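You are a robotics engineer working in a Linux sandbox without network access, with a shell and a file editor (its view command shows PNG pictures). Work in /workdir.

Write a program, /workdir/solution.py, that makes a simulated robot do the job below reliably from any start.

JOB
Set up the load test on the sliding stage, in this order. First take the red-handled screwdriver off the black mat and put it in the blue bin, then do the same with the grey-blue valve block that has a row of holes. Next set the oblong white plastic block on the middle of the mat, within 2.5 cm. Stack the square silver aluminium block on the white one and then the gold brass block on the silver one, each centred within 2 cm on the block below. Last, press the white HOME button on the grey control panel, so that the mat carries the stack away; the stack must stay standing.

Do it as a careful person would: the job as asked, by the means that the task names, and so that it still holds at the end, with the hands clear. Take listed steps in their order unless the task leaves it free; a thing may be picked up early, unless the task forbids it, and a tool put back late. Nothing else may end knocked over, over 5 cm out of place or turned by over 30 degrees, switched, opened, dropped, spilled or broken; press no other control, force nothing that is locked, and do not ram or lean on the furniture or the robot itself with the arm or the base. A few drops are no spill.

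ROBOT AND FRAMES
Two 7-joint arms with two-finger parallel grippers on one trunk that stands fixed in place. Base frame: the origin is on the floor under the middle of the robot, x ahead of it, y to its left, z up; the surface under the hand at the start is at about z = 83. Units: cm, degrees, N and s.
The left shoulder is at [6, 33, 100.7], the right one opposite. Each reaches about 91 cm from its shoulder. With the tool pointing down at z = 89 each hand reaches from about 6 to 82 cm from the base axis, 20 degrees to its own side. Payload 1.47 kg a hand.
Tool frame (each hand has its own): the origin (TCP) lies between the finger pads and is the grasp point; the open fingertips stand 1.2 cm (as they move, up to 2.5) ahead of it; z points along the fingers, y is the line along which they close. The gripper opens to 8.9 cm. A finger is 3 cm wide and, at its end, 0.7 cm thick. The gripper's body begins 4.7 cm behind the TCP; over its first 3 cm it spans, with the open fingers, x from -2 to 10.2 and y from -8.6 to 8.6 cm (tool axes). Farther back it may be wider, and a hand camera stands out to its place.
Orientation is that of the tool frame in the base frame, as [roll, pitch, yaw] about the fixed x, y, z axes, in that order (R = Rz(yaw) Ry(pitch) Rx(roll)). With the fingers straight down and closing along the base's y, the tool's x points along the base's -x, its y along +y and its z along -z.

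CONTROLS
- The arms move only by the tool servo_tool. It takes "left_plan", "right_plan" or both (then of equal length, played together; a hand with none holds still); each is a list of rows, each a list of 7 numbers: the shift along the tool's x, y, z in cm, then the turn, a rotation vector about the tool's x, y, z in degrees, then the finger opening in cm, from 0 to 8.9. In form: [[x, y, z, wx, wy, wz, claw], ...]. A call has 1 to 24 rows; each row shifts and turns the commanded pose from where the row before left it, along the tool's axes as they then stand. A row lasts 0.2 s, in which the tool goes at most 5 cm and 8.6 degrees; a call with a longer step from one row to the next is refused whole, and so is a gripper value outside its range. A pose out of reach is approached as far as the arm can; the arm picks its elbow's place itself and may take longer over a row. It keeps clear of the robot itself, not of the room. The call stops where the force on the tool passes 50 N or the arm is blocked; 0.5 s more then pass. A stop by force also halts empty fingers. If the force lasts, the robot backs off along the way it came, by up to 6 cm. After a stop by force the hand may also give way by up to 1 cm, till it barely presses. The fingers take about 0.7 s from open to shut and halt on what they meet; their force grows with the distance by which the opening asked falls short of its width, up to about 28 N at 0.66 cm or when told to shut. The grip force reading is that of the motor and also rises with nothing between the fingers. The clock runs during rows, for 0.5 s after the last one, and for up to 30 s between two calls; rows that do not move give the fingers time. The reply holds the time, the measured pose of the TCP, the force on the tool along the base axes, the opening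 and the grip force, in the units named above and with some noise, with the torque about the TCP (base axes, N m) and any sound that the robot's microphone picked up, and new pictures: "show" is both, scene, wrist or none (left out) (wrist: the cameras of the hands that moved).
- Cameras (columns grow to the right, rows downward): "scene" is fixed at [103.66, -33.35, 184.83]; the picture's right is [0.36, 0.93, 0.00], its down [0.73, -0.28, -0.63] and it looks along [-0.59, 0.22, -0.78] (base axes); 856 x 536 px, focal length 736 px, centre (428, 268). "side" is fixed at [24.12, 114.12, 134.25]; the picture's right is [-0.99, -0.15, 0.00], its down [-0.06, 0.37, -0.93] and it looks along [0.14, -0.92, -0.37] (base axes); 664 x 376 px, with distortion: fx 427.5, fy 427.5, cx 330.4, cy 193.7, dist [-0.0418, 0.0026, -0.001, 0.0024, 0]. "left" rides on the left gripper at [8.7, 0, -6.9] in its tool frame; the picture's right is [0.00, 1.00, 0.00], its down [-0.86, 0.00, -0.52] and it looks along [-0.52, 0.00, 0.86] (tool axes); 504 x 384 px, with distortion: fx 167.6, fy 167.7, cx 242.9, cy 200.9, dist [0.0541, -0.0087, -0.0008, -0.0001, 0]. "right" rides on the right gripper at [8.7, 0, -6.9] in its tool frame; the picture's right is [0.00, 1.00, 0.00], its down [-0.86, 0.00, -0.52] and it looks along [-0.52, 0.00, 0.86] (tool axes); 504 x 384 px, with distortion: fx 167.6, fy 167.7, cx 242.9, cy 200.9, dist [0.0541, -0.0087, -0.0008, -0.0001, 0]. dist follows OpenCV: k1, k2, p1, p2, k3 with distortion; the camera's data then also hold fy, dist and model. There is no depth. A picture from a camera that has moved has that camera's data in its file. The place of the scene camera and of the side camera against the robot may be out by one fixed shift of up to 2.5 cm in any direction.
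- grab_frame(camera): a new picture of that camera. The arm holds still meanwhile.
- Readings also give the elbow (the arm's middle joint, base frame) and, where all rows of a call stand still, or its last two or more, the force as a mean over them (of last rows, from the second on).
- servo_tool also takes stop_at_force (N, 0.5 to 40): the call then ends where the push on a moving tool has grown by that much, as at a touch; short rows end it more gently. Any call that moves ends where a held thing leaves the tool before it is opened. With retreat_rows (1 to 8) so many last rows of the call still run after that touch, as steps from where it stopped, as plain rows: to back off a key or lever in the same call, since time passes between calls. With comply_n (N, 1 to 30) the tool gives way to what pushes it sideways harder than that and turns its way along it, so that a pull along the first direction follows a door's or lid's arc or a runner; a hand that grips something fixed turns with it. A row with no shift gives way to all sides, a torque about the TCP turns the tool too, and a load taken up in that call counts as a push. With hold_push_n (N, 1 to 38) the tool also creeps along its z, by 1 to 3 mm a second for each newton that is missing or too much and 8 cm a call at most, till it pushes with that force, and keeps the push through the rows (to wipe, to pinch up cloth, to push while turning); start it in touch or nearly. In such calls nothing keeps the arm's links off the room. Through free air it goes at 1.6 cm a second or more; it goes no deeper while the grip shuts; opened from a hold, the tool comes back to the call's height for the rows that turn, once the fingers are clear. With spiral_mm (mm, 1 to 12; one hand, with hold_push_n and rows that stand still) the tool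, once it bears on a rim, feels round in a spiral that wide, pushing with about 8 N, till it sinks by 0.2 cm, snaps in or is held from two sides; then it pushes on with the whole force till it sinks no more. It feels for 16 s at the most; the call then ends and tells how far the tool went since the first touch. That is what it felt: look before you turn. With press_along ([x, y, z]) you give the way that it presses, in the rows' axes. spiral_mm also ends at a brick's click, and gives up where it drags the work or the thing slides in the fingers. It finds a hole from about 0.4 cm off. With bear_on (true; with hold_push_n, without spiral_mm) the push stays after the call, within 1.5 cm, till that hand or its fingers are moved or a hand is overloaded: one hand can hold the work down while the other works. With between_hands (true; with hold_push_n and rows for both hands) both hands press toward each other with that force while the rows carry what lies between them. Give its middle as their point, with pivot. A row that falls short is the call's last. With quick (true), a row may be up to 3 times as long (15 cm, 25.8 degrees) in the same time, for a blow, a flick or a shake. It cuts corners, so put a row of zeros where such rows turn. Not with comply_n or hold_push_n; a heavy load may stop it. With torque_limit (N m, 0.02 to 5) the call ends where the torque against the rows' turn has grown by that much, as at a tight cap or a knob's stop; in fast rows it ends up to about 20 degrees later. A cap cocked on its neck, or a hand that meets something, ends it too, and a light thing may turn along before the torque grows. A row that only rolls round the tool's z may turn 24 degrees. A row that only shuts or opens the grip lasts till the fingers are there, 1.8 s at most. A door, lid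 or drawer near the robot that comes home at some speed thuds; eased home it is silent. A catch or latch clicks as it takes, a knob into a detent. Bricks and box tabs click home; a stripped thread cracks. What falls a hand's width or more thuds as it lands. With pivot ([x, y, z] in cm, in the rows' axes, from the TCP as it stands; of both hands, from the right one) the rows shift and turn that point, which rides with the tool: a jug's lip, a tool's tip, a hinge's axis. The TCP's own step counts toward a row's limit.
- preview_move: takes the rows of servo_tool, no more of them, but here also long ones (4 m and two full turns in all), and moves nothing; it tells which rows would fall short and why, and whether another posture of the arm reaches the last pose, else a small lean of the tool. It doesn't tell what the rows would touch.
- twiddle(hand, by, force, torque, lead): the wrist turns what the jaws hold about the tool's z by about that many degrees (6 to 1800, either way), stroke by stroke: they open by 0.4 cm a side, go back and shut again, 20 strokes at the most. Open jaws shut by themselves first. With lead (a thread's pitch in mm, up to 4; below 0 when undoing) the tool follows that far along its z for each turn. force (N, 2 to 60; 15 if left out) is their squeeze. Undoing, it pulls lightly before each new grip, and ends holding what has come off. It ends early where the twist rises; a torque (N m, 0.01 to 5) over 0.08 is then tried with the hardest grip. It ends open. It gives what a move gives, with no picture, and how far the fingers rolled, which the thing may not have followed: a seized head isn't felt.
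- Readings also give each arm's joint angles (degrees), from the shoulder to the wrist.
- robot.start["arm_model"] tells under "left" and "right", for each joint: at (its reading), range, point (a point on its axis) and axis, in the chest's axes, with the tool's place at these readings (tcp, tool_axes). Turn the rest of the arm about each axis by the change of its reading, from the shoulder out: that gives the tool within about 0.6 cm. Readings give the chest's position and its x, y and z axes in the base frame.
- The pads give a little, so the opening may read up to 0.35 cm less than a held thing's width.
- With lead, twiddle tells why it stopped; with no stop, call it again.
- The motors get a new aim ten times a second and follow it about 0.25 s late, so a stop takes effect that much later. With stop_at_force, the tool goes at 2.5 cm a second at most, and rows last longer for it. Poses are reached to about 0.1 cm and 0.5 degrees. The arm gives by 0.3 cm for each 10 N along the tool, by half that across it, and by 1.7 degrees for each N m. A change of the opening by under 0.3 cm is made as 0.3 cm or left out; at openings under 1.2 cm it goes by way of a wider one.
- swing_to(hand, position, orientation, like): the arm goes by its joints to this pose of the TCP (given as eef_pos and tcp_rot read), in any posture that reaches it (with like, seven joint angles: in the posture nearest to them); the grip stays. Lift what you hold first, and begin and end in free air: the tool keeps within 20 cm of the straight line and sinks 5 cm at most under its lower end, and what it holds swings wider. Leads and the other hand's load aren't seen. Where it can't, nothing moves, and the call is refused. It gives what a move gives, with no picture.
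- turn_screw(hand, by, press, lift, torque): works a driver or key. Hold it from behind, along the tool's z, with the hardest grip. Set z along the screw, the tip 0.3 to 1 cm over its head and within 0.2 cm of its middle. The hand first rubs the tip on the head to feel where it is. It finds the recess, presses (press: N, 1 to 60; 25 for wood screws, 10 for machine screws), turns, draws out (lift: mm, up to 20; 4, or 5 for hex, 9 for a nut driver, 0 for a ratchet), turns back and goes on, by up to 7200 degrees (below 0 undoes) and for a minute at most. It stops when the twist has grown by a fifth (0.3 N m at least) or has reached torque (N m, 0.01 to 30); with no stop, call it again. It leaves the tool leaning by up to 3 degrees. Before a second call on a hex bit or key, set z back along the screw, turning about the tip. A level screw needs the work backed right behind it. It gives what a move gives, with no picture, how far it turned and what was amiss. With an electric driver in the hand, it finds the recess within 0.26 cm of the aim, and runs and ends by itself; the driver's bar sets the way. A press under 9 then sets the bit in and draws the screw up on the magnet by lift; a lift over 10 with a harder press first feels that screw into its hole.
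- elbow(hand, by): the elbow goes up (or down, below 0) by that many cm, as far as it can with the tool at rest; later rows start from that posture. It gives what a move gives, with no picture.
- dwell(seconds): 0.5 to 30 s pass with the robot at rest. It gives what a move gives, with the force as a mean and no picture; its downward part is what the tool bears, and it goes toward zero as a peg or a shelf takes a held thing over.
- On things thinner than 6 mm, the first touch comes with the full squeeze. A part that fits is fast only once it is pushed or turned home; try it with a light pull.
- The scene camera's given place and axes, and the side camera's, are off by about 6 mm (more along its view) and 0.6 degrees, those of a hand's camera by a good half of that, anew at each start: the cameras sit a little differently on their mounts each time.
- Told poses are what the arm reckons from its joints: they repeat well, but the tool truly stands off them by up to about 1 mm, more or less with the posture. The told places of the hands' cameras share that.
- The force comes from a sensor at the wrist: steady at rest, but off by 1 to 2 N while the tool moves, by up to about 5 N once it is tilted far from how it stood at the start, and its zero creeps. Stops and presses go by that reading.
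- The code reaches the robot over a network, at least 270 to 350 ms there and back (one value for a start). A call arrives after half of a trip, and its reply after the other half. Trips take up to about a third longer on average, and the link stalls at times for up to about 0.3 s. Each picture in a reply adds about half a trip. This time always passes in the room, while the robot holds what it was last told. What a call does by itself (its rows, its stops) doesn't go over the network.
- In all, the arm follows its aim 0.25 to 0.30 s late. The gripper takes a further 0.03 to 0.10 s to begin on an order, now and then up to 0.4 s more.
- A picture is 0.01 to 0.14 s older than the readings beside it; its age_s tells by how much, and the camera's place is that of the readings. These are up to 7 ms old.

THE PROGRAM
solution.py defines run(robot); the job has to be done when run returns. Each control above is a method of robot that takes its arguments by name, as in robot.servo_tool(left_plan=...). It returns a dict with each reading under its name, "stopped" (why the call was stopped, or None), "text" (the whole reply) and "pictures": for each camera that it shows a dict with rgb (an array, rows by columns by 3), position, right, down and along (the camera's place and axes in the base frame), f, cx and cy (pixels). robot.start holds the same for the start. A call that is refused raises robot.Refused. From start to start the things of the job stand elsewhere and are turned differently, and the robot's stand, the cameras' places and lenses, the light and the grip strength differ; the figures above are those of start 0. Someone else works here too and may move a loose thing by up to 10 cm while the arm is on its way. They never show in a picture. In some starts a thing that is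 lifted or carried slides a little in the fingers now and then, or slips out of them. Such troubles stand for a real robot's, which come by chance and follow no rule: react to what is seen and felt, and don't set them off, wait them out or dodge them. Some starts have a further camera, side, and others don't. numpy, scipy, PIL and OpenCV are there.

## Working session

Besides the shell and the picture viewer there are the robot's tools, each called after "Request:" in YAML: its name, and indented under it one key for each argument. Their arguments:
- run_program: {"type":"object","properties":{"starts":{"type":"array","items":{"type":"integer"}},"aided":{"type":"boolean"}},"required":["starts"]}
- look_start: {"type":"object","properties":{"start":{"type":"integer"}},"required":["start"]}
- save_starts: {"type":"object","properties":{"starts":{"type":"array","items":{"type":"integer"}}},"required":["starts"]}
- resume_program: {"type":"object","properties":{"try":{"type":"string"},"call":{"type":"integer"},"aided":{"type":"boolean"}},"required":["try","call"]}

Start 0 reads:
time_s: 0.0
left_eef_pos: [35.3, 17.02, 117.22]
left_tcp_rot: [-180.0, 0.0, -180.0]
left_wrist_force: [0.0, 0.0, 0.0]
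left_moment: [0.0, 0.0, 0.0]
left_finger_gap: 8.87
left_finger_force: 0.2
left_joint angles: [62.6, -27.0, -23.1, 106.0, -10.4, 99.0, -139.8]
left_elbow: [3.71, 42.0, 129.0]
right_eef_pos: [37.61, -11.0, 122.86]
right_tcp_rot: [180.0, 0.0, 179.9]
right_wrist_force: [0.0, 0.0, 0.0]
right_moment: [0.0, 0.0, 0.0]
right_finger_gap: 8.87
right_finger_force: 0.1
right_joint angles: [45.0, -9.9, -8.5, 83.4, -1.5, 106.3, -143.6]
right_elbow: [6.61, -33.51, 130.51]
chest position: [0.0, 0.0, 100.71]
chest axes: [[1.0, -0.0002, 0.0], [0.0002, 1.0, 0.0], [0.0, 0.0, 1.0]]
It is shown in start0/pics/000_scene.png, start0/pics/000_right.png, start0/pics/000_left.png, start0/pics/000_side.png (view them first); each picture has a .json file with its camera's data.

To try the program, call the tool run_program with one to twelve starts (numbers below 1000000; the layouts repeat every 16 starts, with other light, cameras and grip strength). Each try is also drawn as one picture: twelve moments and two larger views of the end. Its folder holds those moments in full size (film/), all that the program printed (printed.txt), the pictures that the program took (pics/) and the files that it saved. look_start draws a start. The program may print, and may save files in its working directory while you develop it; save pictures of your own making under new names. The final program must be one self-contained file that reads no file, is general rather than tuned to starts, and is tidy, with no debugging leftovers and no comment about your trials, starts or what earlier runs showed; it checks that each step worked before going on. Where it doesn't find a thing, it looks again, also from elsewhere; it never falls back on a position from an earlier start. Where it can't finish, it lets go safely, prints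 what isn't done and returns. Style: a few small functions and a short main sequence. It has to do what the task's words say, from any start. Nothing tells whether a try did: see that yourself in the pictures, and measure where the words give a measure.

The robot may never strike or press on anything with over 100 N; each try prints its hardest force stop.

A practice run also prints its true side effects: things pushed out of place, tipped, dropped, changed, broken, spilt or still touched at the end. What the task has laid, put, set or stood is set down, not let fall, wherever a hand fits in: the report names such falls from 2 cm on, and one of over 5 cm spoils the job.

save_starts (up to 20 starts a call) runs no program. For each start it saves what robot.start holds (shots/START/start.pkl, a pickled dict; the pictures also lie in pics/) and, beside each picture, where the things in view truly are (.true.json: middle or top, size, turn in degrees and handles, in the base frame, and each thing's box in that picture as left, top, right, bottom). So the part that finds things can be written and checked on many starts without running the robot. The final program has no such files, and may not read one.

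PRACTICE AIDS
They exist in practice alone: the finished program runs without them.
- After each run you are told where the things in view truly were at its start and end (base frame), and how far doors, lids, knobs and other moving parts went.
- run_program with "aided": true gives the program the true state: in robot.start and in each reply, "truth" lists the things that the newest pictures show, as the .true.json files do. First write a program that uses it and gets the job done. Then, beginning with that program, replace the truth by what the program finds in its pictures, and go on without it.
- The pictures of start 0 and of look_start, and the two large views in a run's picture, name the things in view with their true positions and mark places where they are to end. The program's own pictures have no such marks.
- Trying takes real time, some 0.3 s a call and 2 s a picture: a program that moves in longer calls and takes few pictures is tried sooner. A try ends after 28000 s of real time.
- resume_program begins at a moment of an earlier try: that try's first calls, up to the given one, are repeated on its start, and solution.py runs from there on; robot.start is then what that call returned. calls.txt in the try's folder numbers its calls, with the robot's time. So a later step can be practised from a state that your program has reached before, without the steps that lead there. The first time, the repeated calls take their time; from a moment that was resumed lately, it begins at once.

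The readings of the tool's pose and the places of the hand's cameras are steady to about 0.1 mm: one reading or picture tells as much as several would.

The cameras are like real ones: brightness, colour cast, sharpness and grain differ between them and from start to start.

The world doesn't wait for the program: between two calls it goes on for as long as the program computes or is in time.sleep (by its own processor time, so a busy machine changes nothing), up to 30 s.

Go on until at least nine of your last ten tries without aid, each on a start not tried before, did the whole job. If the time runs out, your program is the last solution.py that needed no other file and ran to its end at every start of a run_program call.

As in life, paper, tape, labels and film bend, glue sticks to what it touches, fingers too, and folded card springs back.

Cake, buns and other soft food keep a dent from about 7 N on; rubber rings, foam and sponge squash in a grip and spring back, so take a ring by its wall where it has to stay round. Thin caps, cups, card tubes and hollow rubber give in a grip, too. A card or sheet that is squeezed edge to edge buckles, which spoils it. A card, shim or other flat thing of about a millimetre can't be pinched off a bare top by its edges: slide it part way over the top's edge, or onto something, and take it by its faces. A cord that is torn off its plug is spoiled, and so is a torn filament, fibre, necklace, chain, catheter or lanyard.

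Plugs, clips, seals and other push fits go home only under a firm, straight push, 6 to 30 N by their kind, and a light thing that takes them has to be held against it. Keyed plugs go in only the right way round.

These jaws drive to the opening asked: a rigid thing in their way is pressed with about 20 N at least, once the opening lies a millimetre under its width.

```bash
cd /workdir; ls -laR . | head -50; cat start0/pics/*.json; nproc; free -g; python3 -c "import sys; print(sys.version)"; pip list 2>/dev/null
```

```text
.:
total 16
drwxr-xr-x  4 agent agent 4096 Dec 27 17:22 .
drwxr-xr-x 22 root  root  4096 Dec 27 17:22 ..
drwxr-xr-x  2 agent agent 4096 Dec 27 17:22 pics
drwxr-xr-x  3 agent agent 4096 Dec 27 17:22 start0

./pics:
total 8
drwxr-xr-x 2 agent agent 4096 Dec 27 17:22 .
drwxr-xr-x 4 agent agent 4096 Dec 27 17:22 ..

./start0:
total 12
drwxr-xr-x 3 agent agent 4096 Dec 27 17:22 .
drwxr-xr-x 4 agent agent 4096 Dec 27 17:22 ..
drwxr-xr-x 2 agent agent 4096 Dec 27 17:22 pics

./start0/pics:
total 1692
drwxr-xr-x 2 agent agent   4096 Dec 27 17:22 .
drwxr-xr-x 3 agent agent   4096 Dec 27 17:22 ..
-rw-r--r-- 1 agent agent    274 Jan  1  1970 000_left.json
-rw-r--r-- 1 agent agent 256996 Jan  1  1970 000_left.png
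-rw-r--r-- 1 agent agent    271 Jan  1  1970 000_right.json
-rw-r--r-- 1 agent agent 319371 Jan  1  1970 000_right.png
-rw-r--r-- 1 agent agent    196 Jan  1  1970 000_scene.json
-rw-r--r-- 1 agent agent 753658 Jan  1  1970 000_scene.png
-rw-r--r-- 1 agent agent    274 Jan  1  1970 000_side.json
-rw-r--r-- 1 agent agent 372923 Jan  1  1970 000_side.png
{"position": [26.57, 16.97, 124.21], "right": [0.0003, 1.0, -0.0009], "down": [0.8558, 0.0002, 0.5173], "along": [0.5173, -0.0009, -0.8558], "f": 167.6, "cx": 242.9, "cy": 200.9, "fy": 167.7, "dist": [0.0541, -0.0087, -0.0008, -0.0001, 0], "model": "radial", "age_s": 0.112}{"position": [29.06, -10.99, 129.77], "right": [0.0019, 1.0, 0.0001], "down": [0.856, -0.0017, 0.517], "along": [0.517, -0.0009, -0.856], "f": 167.6, "cx": 242.9, "cy": 200.9, "fy": 167.7, "dist": [0.0541, -0.0087, -0.0008, -0.0001, 0], "model": "radial", "age_s": 0.098}{"position": [103.66, -33.35, 184.83], "right": [0.3575, 0.9339, 0.0], "down": [0.726, -0.2779, -0.6291], "along": [-0.5875, 0.2249, -0.7773], "f": 736.3, "cx": 428.0, "cy": 268.0, "age_s": 0.096}{"position": [24.12, 114.12, 134.25], "right": [-0.988, -0.1547, 0.0], "down": [-0.0577, 0.3682, -0.928], "along": [0.1436, -0.9168, -0.3726], "f": 427.5, "cx": 330.4, "cy": 193.7, "fy": 427.5, "dist": [-0.0418, 0.0026, -0.001, 0.0024, 0], "model": "radial", "age_s": 0.111}2
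               total        used        free      shared  buff/cache   available
Mem:               3           0           3           0           0           3
Swap:              0           0           0
3.13.15 (main, Aug  5 2026, 12:25:43) [GCC 15.3.0]
```

View /workdir/start0/pics/000_scene.png

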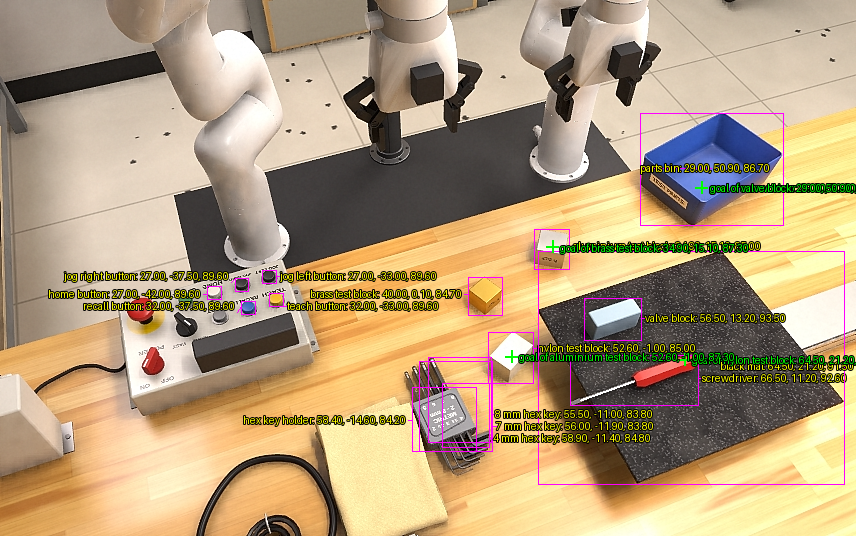

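View /workdir/start0/pics/000_right.png

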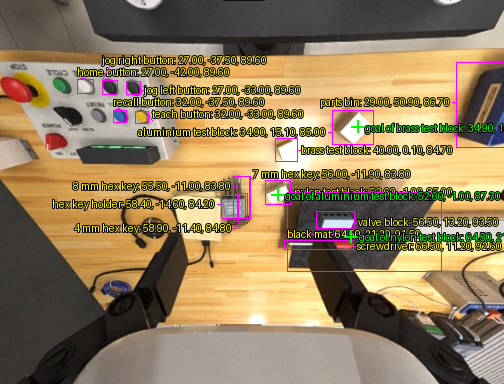

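View /workdir/start0/pics/000_left.png

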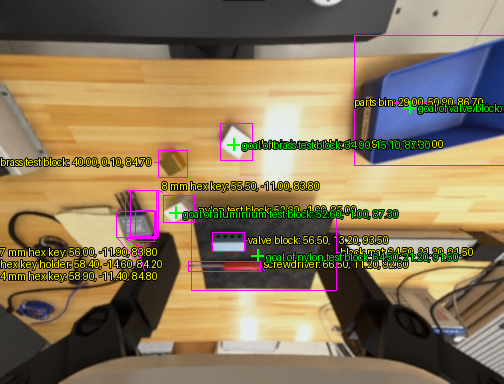

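View /workdir/start0/pics/000_side.png

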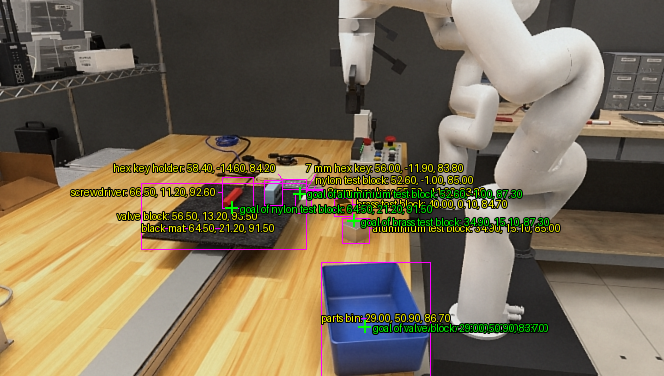

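Request:
save_starts:
  starts: [0,1,2,3,4,5,6,7,8,9,10,11,12,13,14,15]

```text
shots/0: start.pkl, pics/000_scene.true.json, pics/000_right.true.json, pics/000_left.true.json, pics/000_side.true.json
shots/1: start.pkl, pics/000_scene.true.json, pics/000_right.true.json, pics/000_left.true.json, pics/000_side.true.json
shots/2: start.pkl, pics/000_scene.true.json, pics/000_right.true.json, pics/000_left.true.json, pics/000_side.true.json
shots/3: start.pkl, pics/000_scene.true.json, pics/000_right.true.json, pics/000_left.true.json, pics/000_side.true.json
shots/4: start.pkl, pics/000_scene.true.json, pics/000_right.true.json, pics/000_left.true.json, pics/000_side.true.json
shots/5: start.pkl, pics/000_scene.true.json, pics/000_right.true.json, pics/000_left.true.json, pics/000_side.true.json
shots/6: start.pkl, pics/000_scene.true.json, pics/000_right.true.json, pics/000_left.true.json, pics/000_side.true.json
shots/7: start.pkl, pics/000_scene.true.json, pics/000_right.true.json, pics/000_left.true.json, pics/000_side.true.json
shots/8: start.pkl, pics/000_scene.true.json, pics/000_right.true.json, pics/000_left.true.json, pics/000_side.true.json
shots/9: start.pkl, pics/000_scene.true.json, pics/000_right.true.json, pics/000_left.true.json, pics/000_side.true.json
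shots/10: start.pkl, pics/000_scene.true.json, pics/000_right.true.json, pics/000_left.true.json, pics/000_side.true.json
shots/11: start.pkl, pics/000_scene.true.json, pics/000_right.true.json, pics/000_left.true.json, pics/000_side.true.json
shots/12: start.pkl, pics/000_scene.true.json, pics/000_right.true.json, pics/000_left.true.json, pics/000_side.true.json
shots/13: start.pkl, pics/000_scene.true.json, pics/000_right.true.json, pics/000_left.true.json, pics/000_side.true.json
shots/14: start.pkl, pics/000_scene.true.json, pics/000_right.true.json, pics/000_left.true.json, pics/000_side.true.json
shots/15: start.pkl, pics/000_scene.true.json, pics/000_right.true.json, pics/000_left.true.json, pics/000_side.true.json
```

```bash
cd /workdir; ls -R shots/0; cat shots/0/pics/000_scene.true.json; echo; python3 -c "
import pickle
d=pickle.load(open('shots/0/start.pkl','rb'))
for k,v in d.items():
    if k=='pictures':
        for c,p in v.items(): print(c,{a:(b.shape if hasattr(b,'shape') and a=='rgb' else b) for a,b in p.items()})
    else: print(k,repr(v))
"; python3 -c "
import numpy, scipy, cv2, PIL; print(numpy.__version__, scipy.__version__, cv2.__version__, PIL.__version__)
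import importlib
for m in ['matplotlib','sklearn','skimage','torch','numba','mujoco']:
    try: importlib.import_module(m); print(m,'ok')
    except Exception as e: print(m,'no')
"; which gcc g++ cc
```

```text
shots/0:
pics
start.pkl

shots/0/pics:
000_left.json
000_left.png
000_left.true.json
000_right.json
000_right.png
000_right.true.json
000_scene.json
000_scene.png
000_scene.true.json
000_side.json
000_side.png
000_side.true.json
{"time_s": 0.0, "things": [{"name": "screwdriver", "centre": [66.5, 11.2, 92.6], "size": [20.0, 2.5, 2.2], "yaw": -90.0, "tilt": 0, "foot_top_z": [91.5, 93.7], "box": [570, 355, 698, 405]}, {"name": "parts bin", "centre": [29.0, 50.9, 86.7], "size": [15.0, 22.0, 7.5], "yaw": 14.0, "tilt": 0, "foot_top_z": [83.0, 90.5], "box": [640, 113, 783, 225]}, {"name": "valve block", "centre": [56.5, 13.2, 93.5], "size": [7.6, 2.8, 4.0], "yaw": -90.0, "tilt": 0, "foot_top_z": [91.5, 95.5], "box": [584, 298, 641, 340]}, {"name": "nylon test block", "centre": [52.6, -1.0, 85.0], "size": [6.0, 4.0, 4.0], "yaw": -61.0, "tilt": 0, "foot_top_z": [83.0, 87.0], "box": [488, 332, 533, 383]}, {"name": "black mat", "top": [64.5, 21.2, 91.5], "size": [30.0, 26.0], "yaw": -90.0, "box": [538, 251, 844, 484]}, {"name": "aluminium test block", "centre": [34.9, 15.1, 85.0], "size": [5.0, 5.0, 4.0], "yaw": 56.0, "tilt": 0, "foot_top_z": [83.0, 87.0], "box": [534, 229, 569, 269]}, {"name": "brass test block", "centre": [40.0, 0.1, 84.7], "size": [4.0, 4.0, 3.5], "yaw": 115.0, "tilt": 0, "foot_top_z": [83.0, 86.5], "box": [468, 277, 502, 315]}, {"name": "home button", "centre": [27.0, -42.0, 89.6], "handles": [[27.0, -42.0, 90.0]], "moves": "slides", "axis": [0.0, 0.0, -1.0], "now": -0.0, "shut_open": [0.0, 0.4], "box": [207, 286, 221, 299]}, {"name": "teach button", "centre":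 [32.0, -33.0, 89.6], "handles": [[32.0, -33.0, 90.0]], "moves": "slides", "axis": [0.0, 0.0, -1.0], "now": -0.0, "shut_open": [0.0, 0.4], "box": [269, 293, 283, 306]}, {"name": "jog left button", "centre": [27.0, -33.0, 89.6], "handles": [[27.0, -33.0, 90.0]], "moves": "slides", "axis": [0.0, 0.0, -1.0], "now": -0.0, "shut_open": [0.0, 0.4], "box": [262, 270, 276, 283]}, {"name": "recall button", "centre": [32.0, -37.5, 89.6], "handles": [[32.0, -37.5, 90.0]], "moves": "slides", "axis": [0.0, 0.0, -1.0], "now": -0.0, "shut_open": [0.0, 0.4], "box": [241, 301, 255, 314]}, {"name": "8 mm hex key", "centre": [55.5, -11.0, 83.8], "size": [3.5, 0.8, 15.5], "yaw": -88.0, "tilt": 90, "foot_top_z": [83.4, 84.2], "box": [428, 357, 491, 442]}, {"name": "jog right button", "centre": [27.0, -37.5, 89.6], "handles": [[27.0, -37.5, 90.0]], "moves": "slides", "axis": [0.0, 0.0, -1.0], "now": -0.0, "shut_open": [0.0, 0.4], "box": [235, 278, 248, 291]}, {"name": "7 mm hex key", "centre": [56.0, -11.9, 83.8], "size": [4.8, 0.7, 16.4], "yaw": -88.0, "tilt": 90, "foot_top_z": [83.5, 84.2], "box": [419, 361, 492, 451]}, {"name": "hex key holder", "centre": [58.4, -14.6, 84.2], "size": [7.4, 2.4, 7.2], "yaw": -88.0, "tilt": 90, "foot_top_z": [83.0, 85.4], "box": [412, 387, 476, 451]}, {"name": "4 mm hex key", "centre": [58.9, -11.4, 84.8], "size": [2.4, 0.4, 11.6], "yaw": -88.0, "tilt": 90, "foot_top_z": [84.6, 85.0], "box": [442, 383, 489, 447]}]}
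stopped None
text 'time_s: 0.0\nleft_eef_pos: [35.3, 17.02, 117.22]\nleft_tcp_rot: [-180.0, 0.0, -180.0]\nleft_wrist_force: [0.0, 0.0, 0.0]\nleft_moment: [0.0, 0.0, 0.0]\nleft_finger_gap: 8.87\nleft_finger_force: 0.2\nleft_joint angles: [62.6, -27.0, -23.1, 106.0, -10.4, 99.0, -139.8]\nleft_elbow: [3.71, 42.0, 129.0]\nright_eef_pos: [37.61, -11.0, 122.86]\nright_tcp_rot: [180.0, 0.0, 179.9]\nright_wrist_force: [0.0, 0.0, 0.0]\nright_moment: [0.0, 0.0, 0.0]\nright_finger_gap: 8.87\nright_finger_force: 0.1\nright_joint angles: [45.0, -9.9, -8.5, 83.4, -1.5, 106.3, -143.6]\nright_elbow: [6.61, -33.51, 130.51]\nchest position: [0.0, 0.0, 100.71]\nchest axes: [[1.0, -0.0002, 0.0], [0.0002, 1.0, 0.0], [0.0, 0.0, 1.0]]'
time_s 0.0
left_eef_pos [35.3, 17.02, 117.22]
left_tcp_rot [-180.0, 0.0, -180.0]
left_wrist_force [0.0, 0.0, 0.0]
left_moment [0.0, 0.0, 0.0]
left_finger_gap 8.87
left_finger_force 0.2
left_joint angles [62.6, -27.0, -23.1, 106.0, -10.4, 99.0, -139.8]
left_elbow [3.71, 42.0, 129.0]
right_eef_pos [37.61, -11.0, 122.86]
right_tcp_rot [180.0, 0.0, 179.9]
right_wrist_force [0.0, 0.0, 0.0]
right_moment [0.0, 0.0, 0.0]
right_finger_gap 8.87
right_finger_force 0.1
right_joint angles [45.0, -9.9, -8.5, 83.4, -1.5, 106.3, -143.6]
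right_elbow [6.61, -33.51, 130.51]
chest position [0.0, 0.0, 100.71]
chest axes [[1.0, -0.0002, 0.0], [0.0002, 1.0, 0.0], [0.0, 0.0, 1.0]]
scene {'position': array([103.66, -33.35, 184.83]), 'right': array([0.3575, 0.9339, 0.    ]), 'down': array([ 0.726 , -0.2779, -0.6291]), 'along': array([-0.5875,  0.2249, -0.7773]), 'f': 736.3, 'cx': 428.0, 'cy': 268.0, 'age_s': 0.096, 'rgb': (536, 856, 3)}
right {'position': array([ 29.06, -10.99, 129.77]), 'right': array([1.9e-03, 1.0e+00, 1.0e-04]), 'down': array([ 0.856 , -0.0017,  0.517 ]), 'along': array([ 0.517 , -0.0009, -0.856 ]), 'f': 167.6, 'cx': 242.9, 'cy': 200.9, 'fy': 167.7, 'dist': array([ 0.0541, -0.0087, -0.0008, -0.0001,  0.    ]), 'model': 'radial', 'age_s': 0.098, 'rgb': (384, 504, 3)}
left {'position': array([ 26.57,  16.97, 124.21]), 'right': array([ 3.e-04,  1.e+00, -9.e-04]), 'down': array([8.558e-01, 2.000e-04, 5.173e-01]), 'along': array([ 0.5173, -0.0009, -0.8558]), 'f': 167.6, 'cx': 242.9, 'cy': 200.9, 'fy': 167.7, 'dist': array([ 0.0541, -0.0087, -0.0008, -0.0001,  0.    ]), 'model': 'radial', 'age_s': 0.112, 'rgb': (384, 504, 3)}
side {'position': array([ 24.12, 114.12, 134.25]), 'right': array([-0.988 , -0.1547,  0.    ]), 'down': array([-0.0577,  0.3682, -0.928 ]), 'along': array([ 0.1436, -0.9168, -0.3726]), 'f': 427.5, 'cx': 330.4, 'cy': 193.7, 'fy': 427.5, 'dist': array([-0.0418,  0.0026, -0.001 ,  0.0024,  0.    ]), 'model': 'radial', 'age_s': 0.111, 'rgb': (376, 664, 3)}
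arm_model {'left': {'at': [62.63, -27.04, -23.05, 105.98, -10.39, 98.99, -139.8], 'range': [[-175.0, 175.0], [-116.0, 118.0], [-175.0, 175.0], [-3.0, 181.0], [-175.0, 175.0], [-95.0, 178.0], [-175.0, 175.0]], 'point': [[6.0, 33.0, 0.0], [6.0, 33.0, 0.0], [-0.12, 44.83, 26.1], [3.68, 41.95, 28.29], [29.5, 21.95, 41.2], [29.5, 21.95, 41.2], [35.31, 17.04, 31.5]], 'axis': [[0.0, 0.0, -1.0], [0.888, 0.4598, 0.0], [0.209, -0.4037, -0.8907], [0.6568, 0.7328, -0.178], [-0.7541, 0.6377, -0.157], [0.6457, 0.7636, 0.0001], [-0.0006, 0.0004, 1.0]], 'slides': [False, False, False, False, False, False, False], 'tcp': [35.31, 17.03, 16.52], 'tool_axes': [[-1.0, 0.0003, -0.0006], [0.0003, 1.0, -0.0004], [0.0006, -0.0004, -1.0]]}, 'right': {'at': [45.04, -9.88, -8.47, 83.4, -1.49, 106.34, -143.62], 'range': [[-175.0, 175.0], [-116.0, 118.0], [-175.0, 175.0], [-3.0, 181.0], [-175.0, 175.0], [-95.0, 178.0], [-175.0, 175.0]], 'point': [[6.0, -33.0, 0.0], [6.0, -33.0, 0.0], [2.45, -36.56, 28.87], [6.61, -33.49, 29.76], [31.46, -15.5, 46.84], [31.46, -15.5, 46.84], [37.59, -11.0, 37.15]], 'axis': [[0.0, 0.0, 1.0], [-0.7076, 0.7066, 0.0], [-0.1213, -0.1215, 0.9852], [-0.5973, 0.8016, 0.0253], [0.7736, 0.5675, 0.2818], [-0.5916, 0.8062, 0.0004], [0.0002, 0.0006, -1.0]], 'slides': [False, False, False, False, False, False, False], 'tcp': [37.6, -10.99, 22.17], 'tool_axes': [[-1.0, 0.0019, -0.0002], [0.0019, 1.0, 0.0006], [0.0002, 0.0006, -1.0]]}}
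2.3.5 1.16.1 4.12.0 12.3.0
matplotlib no
sklearn no
skimage no
torch no
numba no
mujoco okwhich: no gcc in (/usr/local/sbin:/usr/local/bin:/usr/sbin:/usr/bin:/sbin:/bin)
which: no g++ in (/usr/local/sbin:/usr/local/bin:/usr/sbin:/usr/bin:/sbin:/bin)
which: no cc in (/usr/local/sbin:/usr/local/bin:/usr/sbin:/usr/bin:/sbin:/bin)
```

```bash
cd /workdir; mkdir -p dev; cat > dev/common.py <<'E'
import pickle, json, glob, numpy as np, cv2
def load(s):
    d=pickle.load(open(f'/workdir/shots/{s}/start.pkl','rb'))
    T={}
    for f in sorted(glob.glob(f'/workdir/shots/{s}/pics/*.true.json')):
        for t in json.load(open(f))['things']: T.setdefault(t['name'],t)
    return d,T
def save(name,rgb): cv2.imwrite('/workdir/dev/'+name,np.ascontiguousarray(rgb[...,::-1]))
def grid(ims,n):
    h=max(i.shape[0] for i in ims); w=max(i.shape[1] for i in ims)
    ims=[np.pad(i,((0,h-i.shape[0]),(0,w-i.shape[1]),(0,0))) for i in ims]
    while len(ims)%n: ims.append(np.zeros_like(ims[0]))
    return np.vstack([np.hstack(ims[i:i+n]) for i in range(0,len(ims),n)])
E
cd dev; python3 -c "
from common import *
for g in range(4):
    save(f'sc{g}.png',grid([load(s)[0]['pictures']['scene']['rgb'] for s in range(4*g,4*g+4)],2))
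for s in range(16):
    d,T=load(s)
    print(s,list(d['pictures']),d['left_eef_pos'],d['right_eef_pos'],d['chest position'],d['pictures']['scene']['position'],d['pictures']['scene']['f'],d['pictures']['left']['f'])
    for n in ['screwdriver','valve block','black mat','parts bin','nylon test block','aluminium test block','brass test block','home button']:
        t=T.get(n)
        print('   ',n, t and (t.get('centre',t.get('top')),t.get('size'),t.get('yaw')))
    print('   ',[n for n in T if n not in ['screwdriver','valve block','black mat','parts bin','nylon test block','aluminium test block','brass test block','home button'] and 'button' not in n and 'hex key' not in n])
"
```

```text
0 ['scene', 'right', 'left', 'side'] [35.3, 17.02, 117.22] [37.61, -11.0, 122.86] [0.0, 0.0, 100.71] [103.66 -33.35 184.83] 736.3 167.6
    screwdriver ([66.5, 11.2, 92.6], [20.0, 2.5, 2.2], -90.0)
    valve block ([56.5, 13.2, 93.5], [7.6, 2.8, 4.0], -90.0)
    black mat ([64.5, 21.2, 91.5], [30.0, 26.0], -90.0)
    parts bin ([29.0, 50.9, 86.7], [15.0, 22.0, 7.5], 14.0)
    nylon test block ([52.6, -1.0, 85.0], [6.0, 4.0, 4.0], -61.0)
    aluminium test block ([34.9, 15.1, 85.0], [5.0, 5.0, 4.0], 56.0)
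    brass test block ([40.0, 0.1, 84.7], [4.0, 4.0, 3.5], 115.0)
    home button ([27.0, -42.0, 89.6], None, None)
    []
1 ['scene', 'right', 'left', 'side'] [32.54, 21.75, 116.26] [45.82, -6.48, 115.74] [0.01, -0.0, 100.71] [148.33 -16.99 197.78] 736.3 167.6
    screwdriver ([71.5, 16.2, 92.6], [20.0, 2.5, 2.2], -90.0)
    valve block ([61.5, 18.2, 93.5], [7.6, 2.8, 4.0], -90.0)
    black mat ([69.5, 26.2, 91.5], [30.0, 26.0], -90.0)
    parts bin ([37.4, 50.5, 86.7], [15.0, 22.0, 7.5], 105.0)
    nylon test block ([49.9, 7.3, 85.0], [6.0, 4.0, 4.0], 169.0)
    aluminium test block ([29.3, 4.0, 85.0], [5.0, 5.0, 4.0], -89.0)
    brass test block ([33.1, 15.5, 84.7], [4.0, 4.0, 3.5], -35.0)
    home button ([32.0, -37.0, 89.6], None, None)
    []
2 ['scene', 'right', 'left', 'side'] [35.92, 29.14, 115.39] [37.77, -10.35, 120.55] [0.01, -0.01, 100.7] [ 86.86 -48.34 187.3 ] 736.3 167.6
    screwdriver ([71.5, 16.2, 92.6], [20.0, 2.5, 2.2], -90.0)
    valve block ([61.5, 18.2, 93.5], [7.6, 2.8, 4.0], -90.0)
    black mat ([69.5, 26.2, 91.5], [30.0, 26.0], -90.0)
    parts bin ([49.5, 52.3, 86.7], [15.0, 22.0, 7.5], 121.0)
    nylon test block ([46.8, 5.0, 85.0], [6.0, 4.0, 4.0], 101.0)
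    aluminium test block ([53.4, 24.5, 85.0], [5.0, 5.0, 4.0], -158.0)
    brass test block ([60.8, 7.8, 84.7], [4.0, 4.0, 3.5], 61.0)
    home button ([32.0, -37.0, 89.6], None, None)
    ['speed selector']
3 ['scene', 'right', 'left', 'side'] [34.94, 17.66, 121.21] [31.32, -6.57, 124.27] [-0.01, 0.01, 100.7] [ 80.64  76.3  180.83] 620.9 167.6
    screwdriver ([66.5, 16.2, 92.6], [20.0, 2.5, 2.2], -90.0)
    valve block ([56.5, 18.2, 93.5], [7.6, 2.8, 4.0], -90.0)
    black mat ([64.5, 26.2, 91.5], [30.0, 26.0], -90.0)
    parts bin ([33.7, 50.4, 86.7], [15.0, 22.0, 7.5], 63.0)
    nylon test block ([42.7, -12.0, 85.0], [6.0, 4.0, 4.0], 46.0)
    aluminium test block ([55.6, 27.5, 85.0], [5.0, 5.0, 4.0], -86.0)
    brass test block ([34.0, -7.7, 84.7], [4.0, 4.0, 3.5], 35.0)
    home button ([27.0, -37.0, 89.6], None, None)
    []
4 ['scene', 'right', 'left', 'side'] [34.26, 18.86, 118.47] [35.42, -16.77, 122.82] [0.02, 0.02, 100.71] [ 83.16 -52.56 180.65] 736.3 167.6
    screwdriver ([66.5, 16.2, 92.6], [20.0, 2.5, 2.2], -90.0)
    valve block ([56.5, 18.2, 93.5], [7.6, 2.8, 4.0], -90.0)
    black mat ([64.5, 26.2, 91.5], [30.0, 26.0], -90.0)
    parts bin ([43.4, 49.7, 86.7], [15.0, 22.0, 7.5], -20.0)
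    nylon test block ([22.9, -12.4, 85.0], [6.0, 4.0, 4.0], -87.0)
    aluminium test block ([31.5, -2.1, 85.0], [5.0, 5.0, 4.0], -23.0)
    brass test block ([29.3, 7.6, 84.7], [4.0, 4.0, 3.5], -68.0)
    home button ([27.0, -37.0, 89.6], None, None)
    ['speed selector']
5 ['scene', 'right', 'left', 'side'] [34.68, 18.2, 123.21] [35.65, -16.12, 115.4] [-0.0, 0.01, 100.71] [ 96.27  33.92 188.2 ] 595.4 167.6
    screwdriver ([66.5, 11.2, 92.6], [20.0, 2.5, 2.2], -90.0)
    valve block ([56.5, 13.2, 93.5], [7.6, 2.8, 4.0], -90.0)
    black mat ([64.5, 21.2, 91.5], [30.0, 26.0], -90.0)
    parts bin ([48.6, 39.1, 86.7], [15.0, 22.0, 7.5], 1.0)
    nylon test block ([30.4, -4.4, 85.0], [6.0, 4.0, 4.0], 143.0)
    aluminium test block ([34.0, 15.2, 85.0], [5.0, 5.0, 4.0], -7.0)
    brass test block ([47.5, 3.1, 84.7], [4.0, 4.0, 3.5], 89.0)
    home button ([27.0, -42.0, 89.6], None, None)
    []
6 ['scene', 'right', 'left', 'side'] [34.53, 18.5, 116.02] [37.32, -11.79, 123.93] [-0.01, -0.03, 100.7] [121.16  -9.04 171.57] 733.6 167.6
    screwdriver ([66.5, 16.2, 92.6], [20.0, 2.5, 2.2], -90.0)
    valve block ([56.5, 18.2, 93.5], [7.6, 2.8, 4.0], -90.0)
    black mat ([64.5, 26.2, 91.5], [30.0, 26.0], -90.0)
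    parts bin ([41.0, 46.5, 86.7], [15.0, 22.0, 7.5], 9.0)
    nylon test block ([27.9, -5.4, 85.0], [6.0, 4.0, 4.0], 59.0)
    aluminium test block ([31.2, 7.4, 85.0], [5.0, 5.0, 4.0], -59.0)
    brass test block ([43.8, -4.0, 84.7], [4.0, 4.0, 3.5], 156.0)
    home button ([27.0, -37.0, 89.6], None, None)
    []
7 ['scene', 'right', 'left', 'side'] [35.54, 16.51, 119.52] [35.96, -15.39, 125.03] [0.0, -0.01, 100.7] [112.05 -71.56 193.4 ] 736.3 167.6
    screwdriver ([66.5, 16.2, 92.6], [20.0, 2.5, 2.2], -90.0)
    valve block ([56.5, 18.2, 93.5], [7.6, 2.8, 4.0], -90.0)
    black mat ([64.5, 26.2, 91.5], [30.0, 26.0], -90.0)
    parts bin ([43.3, 41.4, 86.7], [15.0, 22.0, 7.5], -84.0)
    nylon test block ([42.1, -21.7, 85.0], [6.0, 4.0, 4.0], -56.0)
    aluminium test block ([49.7, 12.8, 85.0], [5.0, 5.0, 4.0], -160.0)
    brass test block ([30.4, -7.3, 84.7], [4.0, 4.0, 3.5], -121.0)
    home button ([27.0, -37.0, 89.6], None, None)
    ['speed selector']
8 ['scene', 'right', 'left', 'side'] [36.34, 59.05, 116.02] [34.91, -17.69, 115.98] [0.01, -0.03, 100.68] [104.48  13.39 188.73] 668.2 167.6
    screwdriver ([66.5, 16.2, 92.6], [20.0, 2.5, 2.2], -90.0)
    valve block ([56.5, 18.2, 93.5], [7.6, 2.8, 4.0], -90.0)
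    black mat ([64.5, 26.2, 91.5], [30.0, 26.0], -90.0)
    parts bin ([44.8, 27.8, 86.7], [15.0, 22.0, 7.5], -108.0)
    nylon test block ([24.9, -15.4, 85.0], [6.0, 4.0, 4.0], 50.0)
    aluminium test block ([49.0, 5.2, 85.0], [5.0, 5.0, 4.0], -59.0)
    brass test block ([36.1, -17.6, 84.7], [4.0, 4.0, 3.5], -121.0)
    home button ([27.0, -37.0, 89.6], None, None)
    ['speed selector', 'emergency stop']
9 ['scene', 'right', 'left', 'side'] [33.89, 19.44, 124.72] [37.58, -11.22, 116.67] [-0.01, -0.0, 100.72] [ 81.87 -67.47 163.38] 676.1 167.6
    screwdriver ([71.5, 21.2, 92.6], [20.0, 2.5, 2.2], -90.0)
    valve block ([61.5, 23.2, 93.5], [7.6, 2.8, 4.0], -90.0)
    black mat ([69.5, 31.2, 91.5], [30.0, 26.0], -90.0)
    parts bin ([49.9, 39.2, 86.7], [15.0, 22.0, 7.5], 172.0)
    nylon test block ([28.2, -7.5, 85.0], [6.0, 4.0, 4.0], 67.0)
    aluminium test block ([48.6, 1.7, 85.0], [5.0, 5.0, 4.0], 86.0)
    brass test block ([57.9, 10.6, 84.7], [4.0, 4.0, 3.5], -20.0)
    home button ([32.0, -32.0, 89.6], None, None)
    ['speed selector', 'emergency stop']
10 ['scene', 'right', 'left', 'side'] [35.46, 16.65, 117.26] [37.57, -10.97, 122.29] [-0.02, -0.02, 100.7] [ 82.2  -73.34 166.61] 669.0 167.6
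    screwdriver ([71.5, 11.2, 92.6], [20.0, 2.5, 2.2], -90.0)
    valve block ([61.5, 13.2, 93.5], [7.6, 2.8, 4.0], -90.0)
    black mat ([69.5, 21.2, 91.5], [30.0, 26.0], -90.0)
    parts bin ([35.4, 33.8, 86.7], [15.0, 22.0, 7.5], -152.0)
    nylon test block ([31.9, 2.5, 85.0], [6.0, 4.0, 4.0], -161.0)
    aluminium test block ([31.7, 13.1, 85.0], [5.0, 5.0, 4.0], -73.0)
    brass test block ([54.5, 0.5, 84.7], [4.0, 4.0, 3.5], -67.0)
    home button ([32.0, -42.0, 89.6], None, None)
    []
11 ['scene', 'right', 'left', 'side'] [34.06, 61.6, 116.0] [36.99, -12.83, 117.75] [-0.01, -0.01, 100.7] [118.62  14.25 183.45] 605.2 167.6
    screwdriver ([71.5, 16.2, 92.6], [20.0, 2.5, 2.2], -90.0)
    valve block ([61.5, 18.2, 93.5], [7.6, 2.8, 4.0], -90.0)
    black mat ([69.5, 26.2, 91.5], [30.0, 26.0], -90.0)
    parts bin ([37.6, 52.2, 86.7], [15.0, 22.0, 7.5], -77.0)
    nylon test block ([51.7, -18.8, 85.0], [6.0, 4.0, 4.0], -26.0)
    aluminium test block ([42.2, 7.8, 85.0], [5.0, 5.0, 4.0], -61.0)
    brass test block ([56.1, 3.3, 84.7], [4.0, 4.0, 3.5], 81.0)
    home button ([32.0, -37.0, 89.6], None, None)
    ['speed selector']
12 ['scene', 'right', 'left', 'side'] [46.95, 64.41, 115.81] [36.05, -15.29, 121.09] [0.0, -0.0, 100.72] [111.35 -18.62 186.1 ] 640.5 167.6
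    screwdriver ([71.5, 11.2, 92.6], [20.0, 2.5, 2.2], -90.0)
    valve block ([61.5, 13.2, 93.5], [7.6, 2.8, 4.0], -90.0)
    black mat ([69.5, 21.2, 91.5], [30.0, 26.0], -90.0)
    parts bin ([51.1, 42.3, 86.7], [15.0, 22.0, 7.5], -136.0)
    nylon test block ([52.0, -28.6, 85.0], [6.0, 4.0, 4.0], 12.0)
    aluminium test block ([46.8, -8.8, 85.0], [5.0, 5.0, 4.0], -146.0)
    brass test block ([43.1, 12.1, 84.7], [4.0, 4.0, 3.5], 76.0)
    home button ([32.0, -42.0, 89.6], None, None)
    ['linear stage', 'speed selector']
13 ['scene', 'right', 'left', 'side'] [34.77, 18.07, 125.66] [29.98, -11.32, 125.9] [-0.01, 0.0, 100.7] [ 74.91 -62.8  170.66] 736.3 167.6
    screwdriver ([66.5, 21.2, 92.6], [20.0, 2.5, 2.2], -90.0)
    valve block ([56.5, 23.2, 93.5], [7.6, 2.8, 4.0], -90.0)
    black mat ([64.5, 31.2, 91.5], [30.0, 26.0], -90.0)
    parts bin ([30.0, 47.2, 86.7], [15.0, 22.0, 7.5], -37.0)
    nylon test block ([30.9, -15.2, 85.0], [6.0, 4.0, 4.0], -90.0)
    aluminium test block ([37.7, 2.6, 85.0], [5.0, 5.0, 4.0], 64.0)
    brass test block ([65.8, 9.6, 84.7], [4.0, 4.0, 3.5], -72.0)
    home button ([27.0, -32.0, 89.6], None, None)
    ['speed selector']
14 ['scene', 'right', 'left', 'side'] [35.17, 16.98, 124.52] [37.49, -11.27, 118.12] [0.03, 0.0, 100.7] [ 94.68 -63.03 161.32] 736.3 167.6
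    screwdriver ([66.5, 16.2, 92.6], [20.0, 2.5, 2.2], -90.0)
    valve block ([56.5, 18.2, 93.5], [7.6, 2.8, 4.0], -90.0)
    black mat ([64.5, 26.2, 91.5], [30.0, 26.0], -90.0)
    parts bin ([29.5, 44.5, 86.7], [15.0, 22.0, 7.5], -178.0)
    nylon test block ([43.8, -14.8, 85.0], [6.0, 4.0, 4.0], 2.0)
    aluminium test block ([31.0, 21.0, 85.0], [5.0, 5.0, 4.0], -124.0)
    brass test block ([53.7, 1.2, 84.7], [4.0, 4.0, 3.5], -127.0)
    home button ([27.0, -37.0, 89.6], None, None)
    []
15 ['scene', 'right', 'left', 'side'] [32.49, 21.96, 121.06] [37.78, -10.22, 121.19] [0.01, -0.01, 100.71] [ 61.9  -68.89 175.33] 672.9 167.6
    screwdriver ([66.5, 16.2, 92.6], [20.0, 2.5, 2.2], -90.0)
    valve block ([56.5, 18.2, 93.5], [7.6, 2.8, 4.0], -90.0)
    black mat ([64.5, 26.2, 91.5], [30.0, 26.0], -90.0)
    parts bin ([30.8, 44.1, 86.7], [15.0, 22.0, 7.5], 24.0)
    nylon test block ([31.6, 1.0, 85.0], [6.0, 4.0, 4.0], -64.0)
    aluminium test block ([48.2, 12.3, 85.0], [5.0, 5.0, 4.0], 108.0)
    brass test block ([41.9, -0.6, 84.7], [4.0, 4.0, 3.5], 34.0)
    home button ([27.0, -37.0, 89.6], None, None)
    []
```

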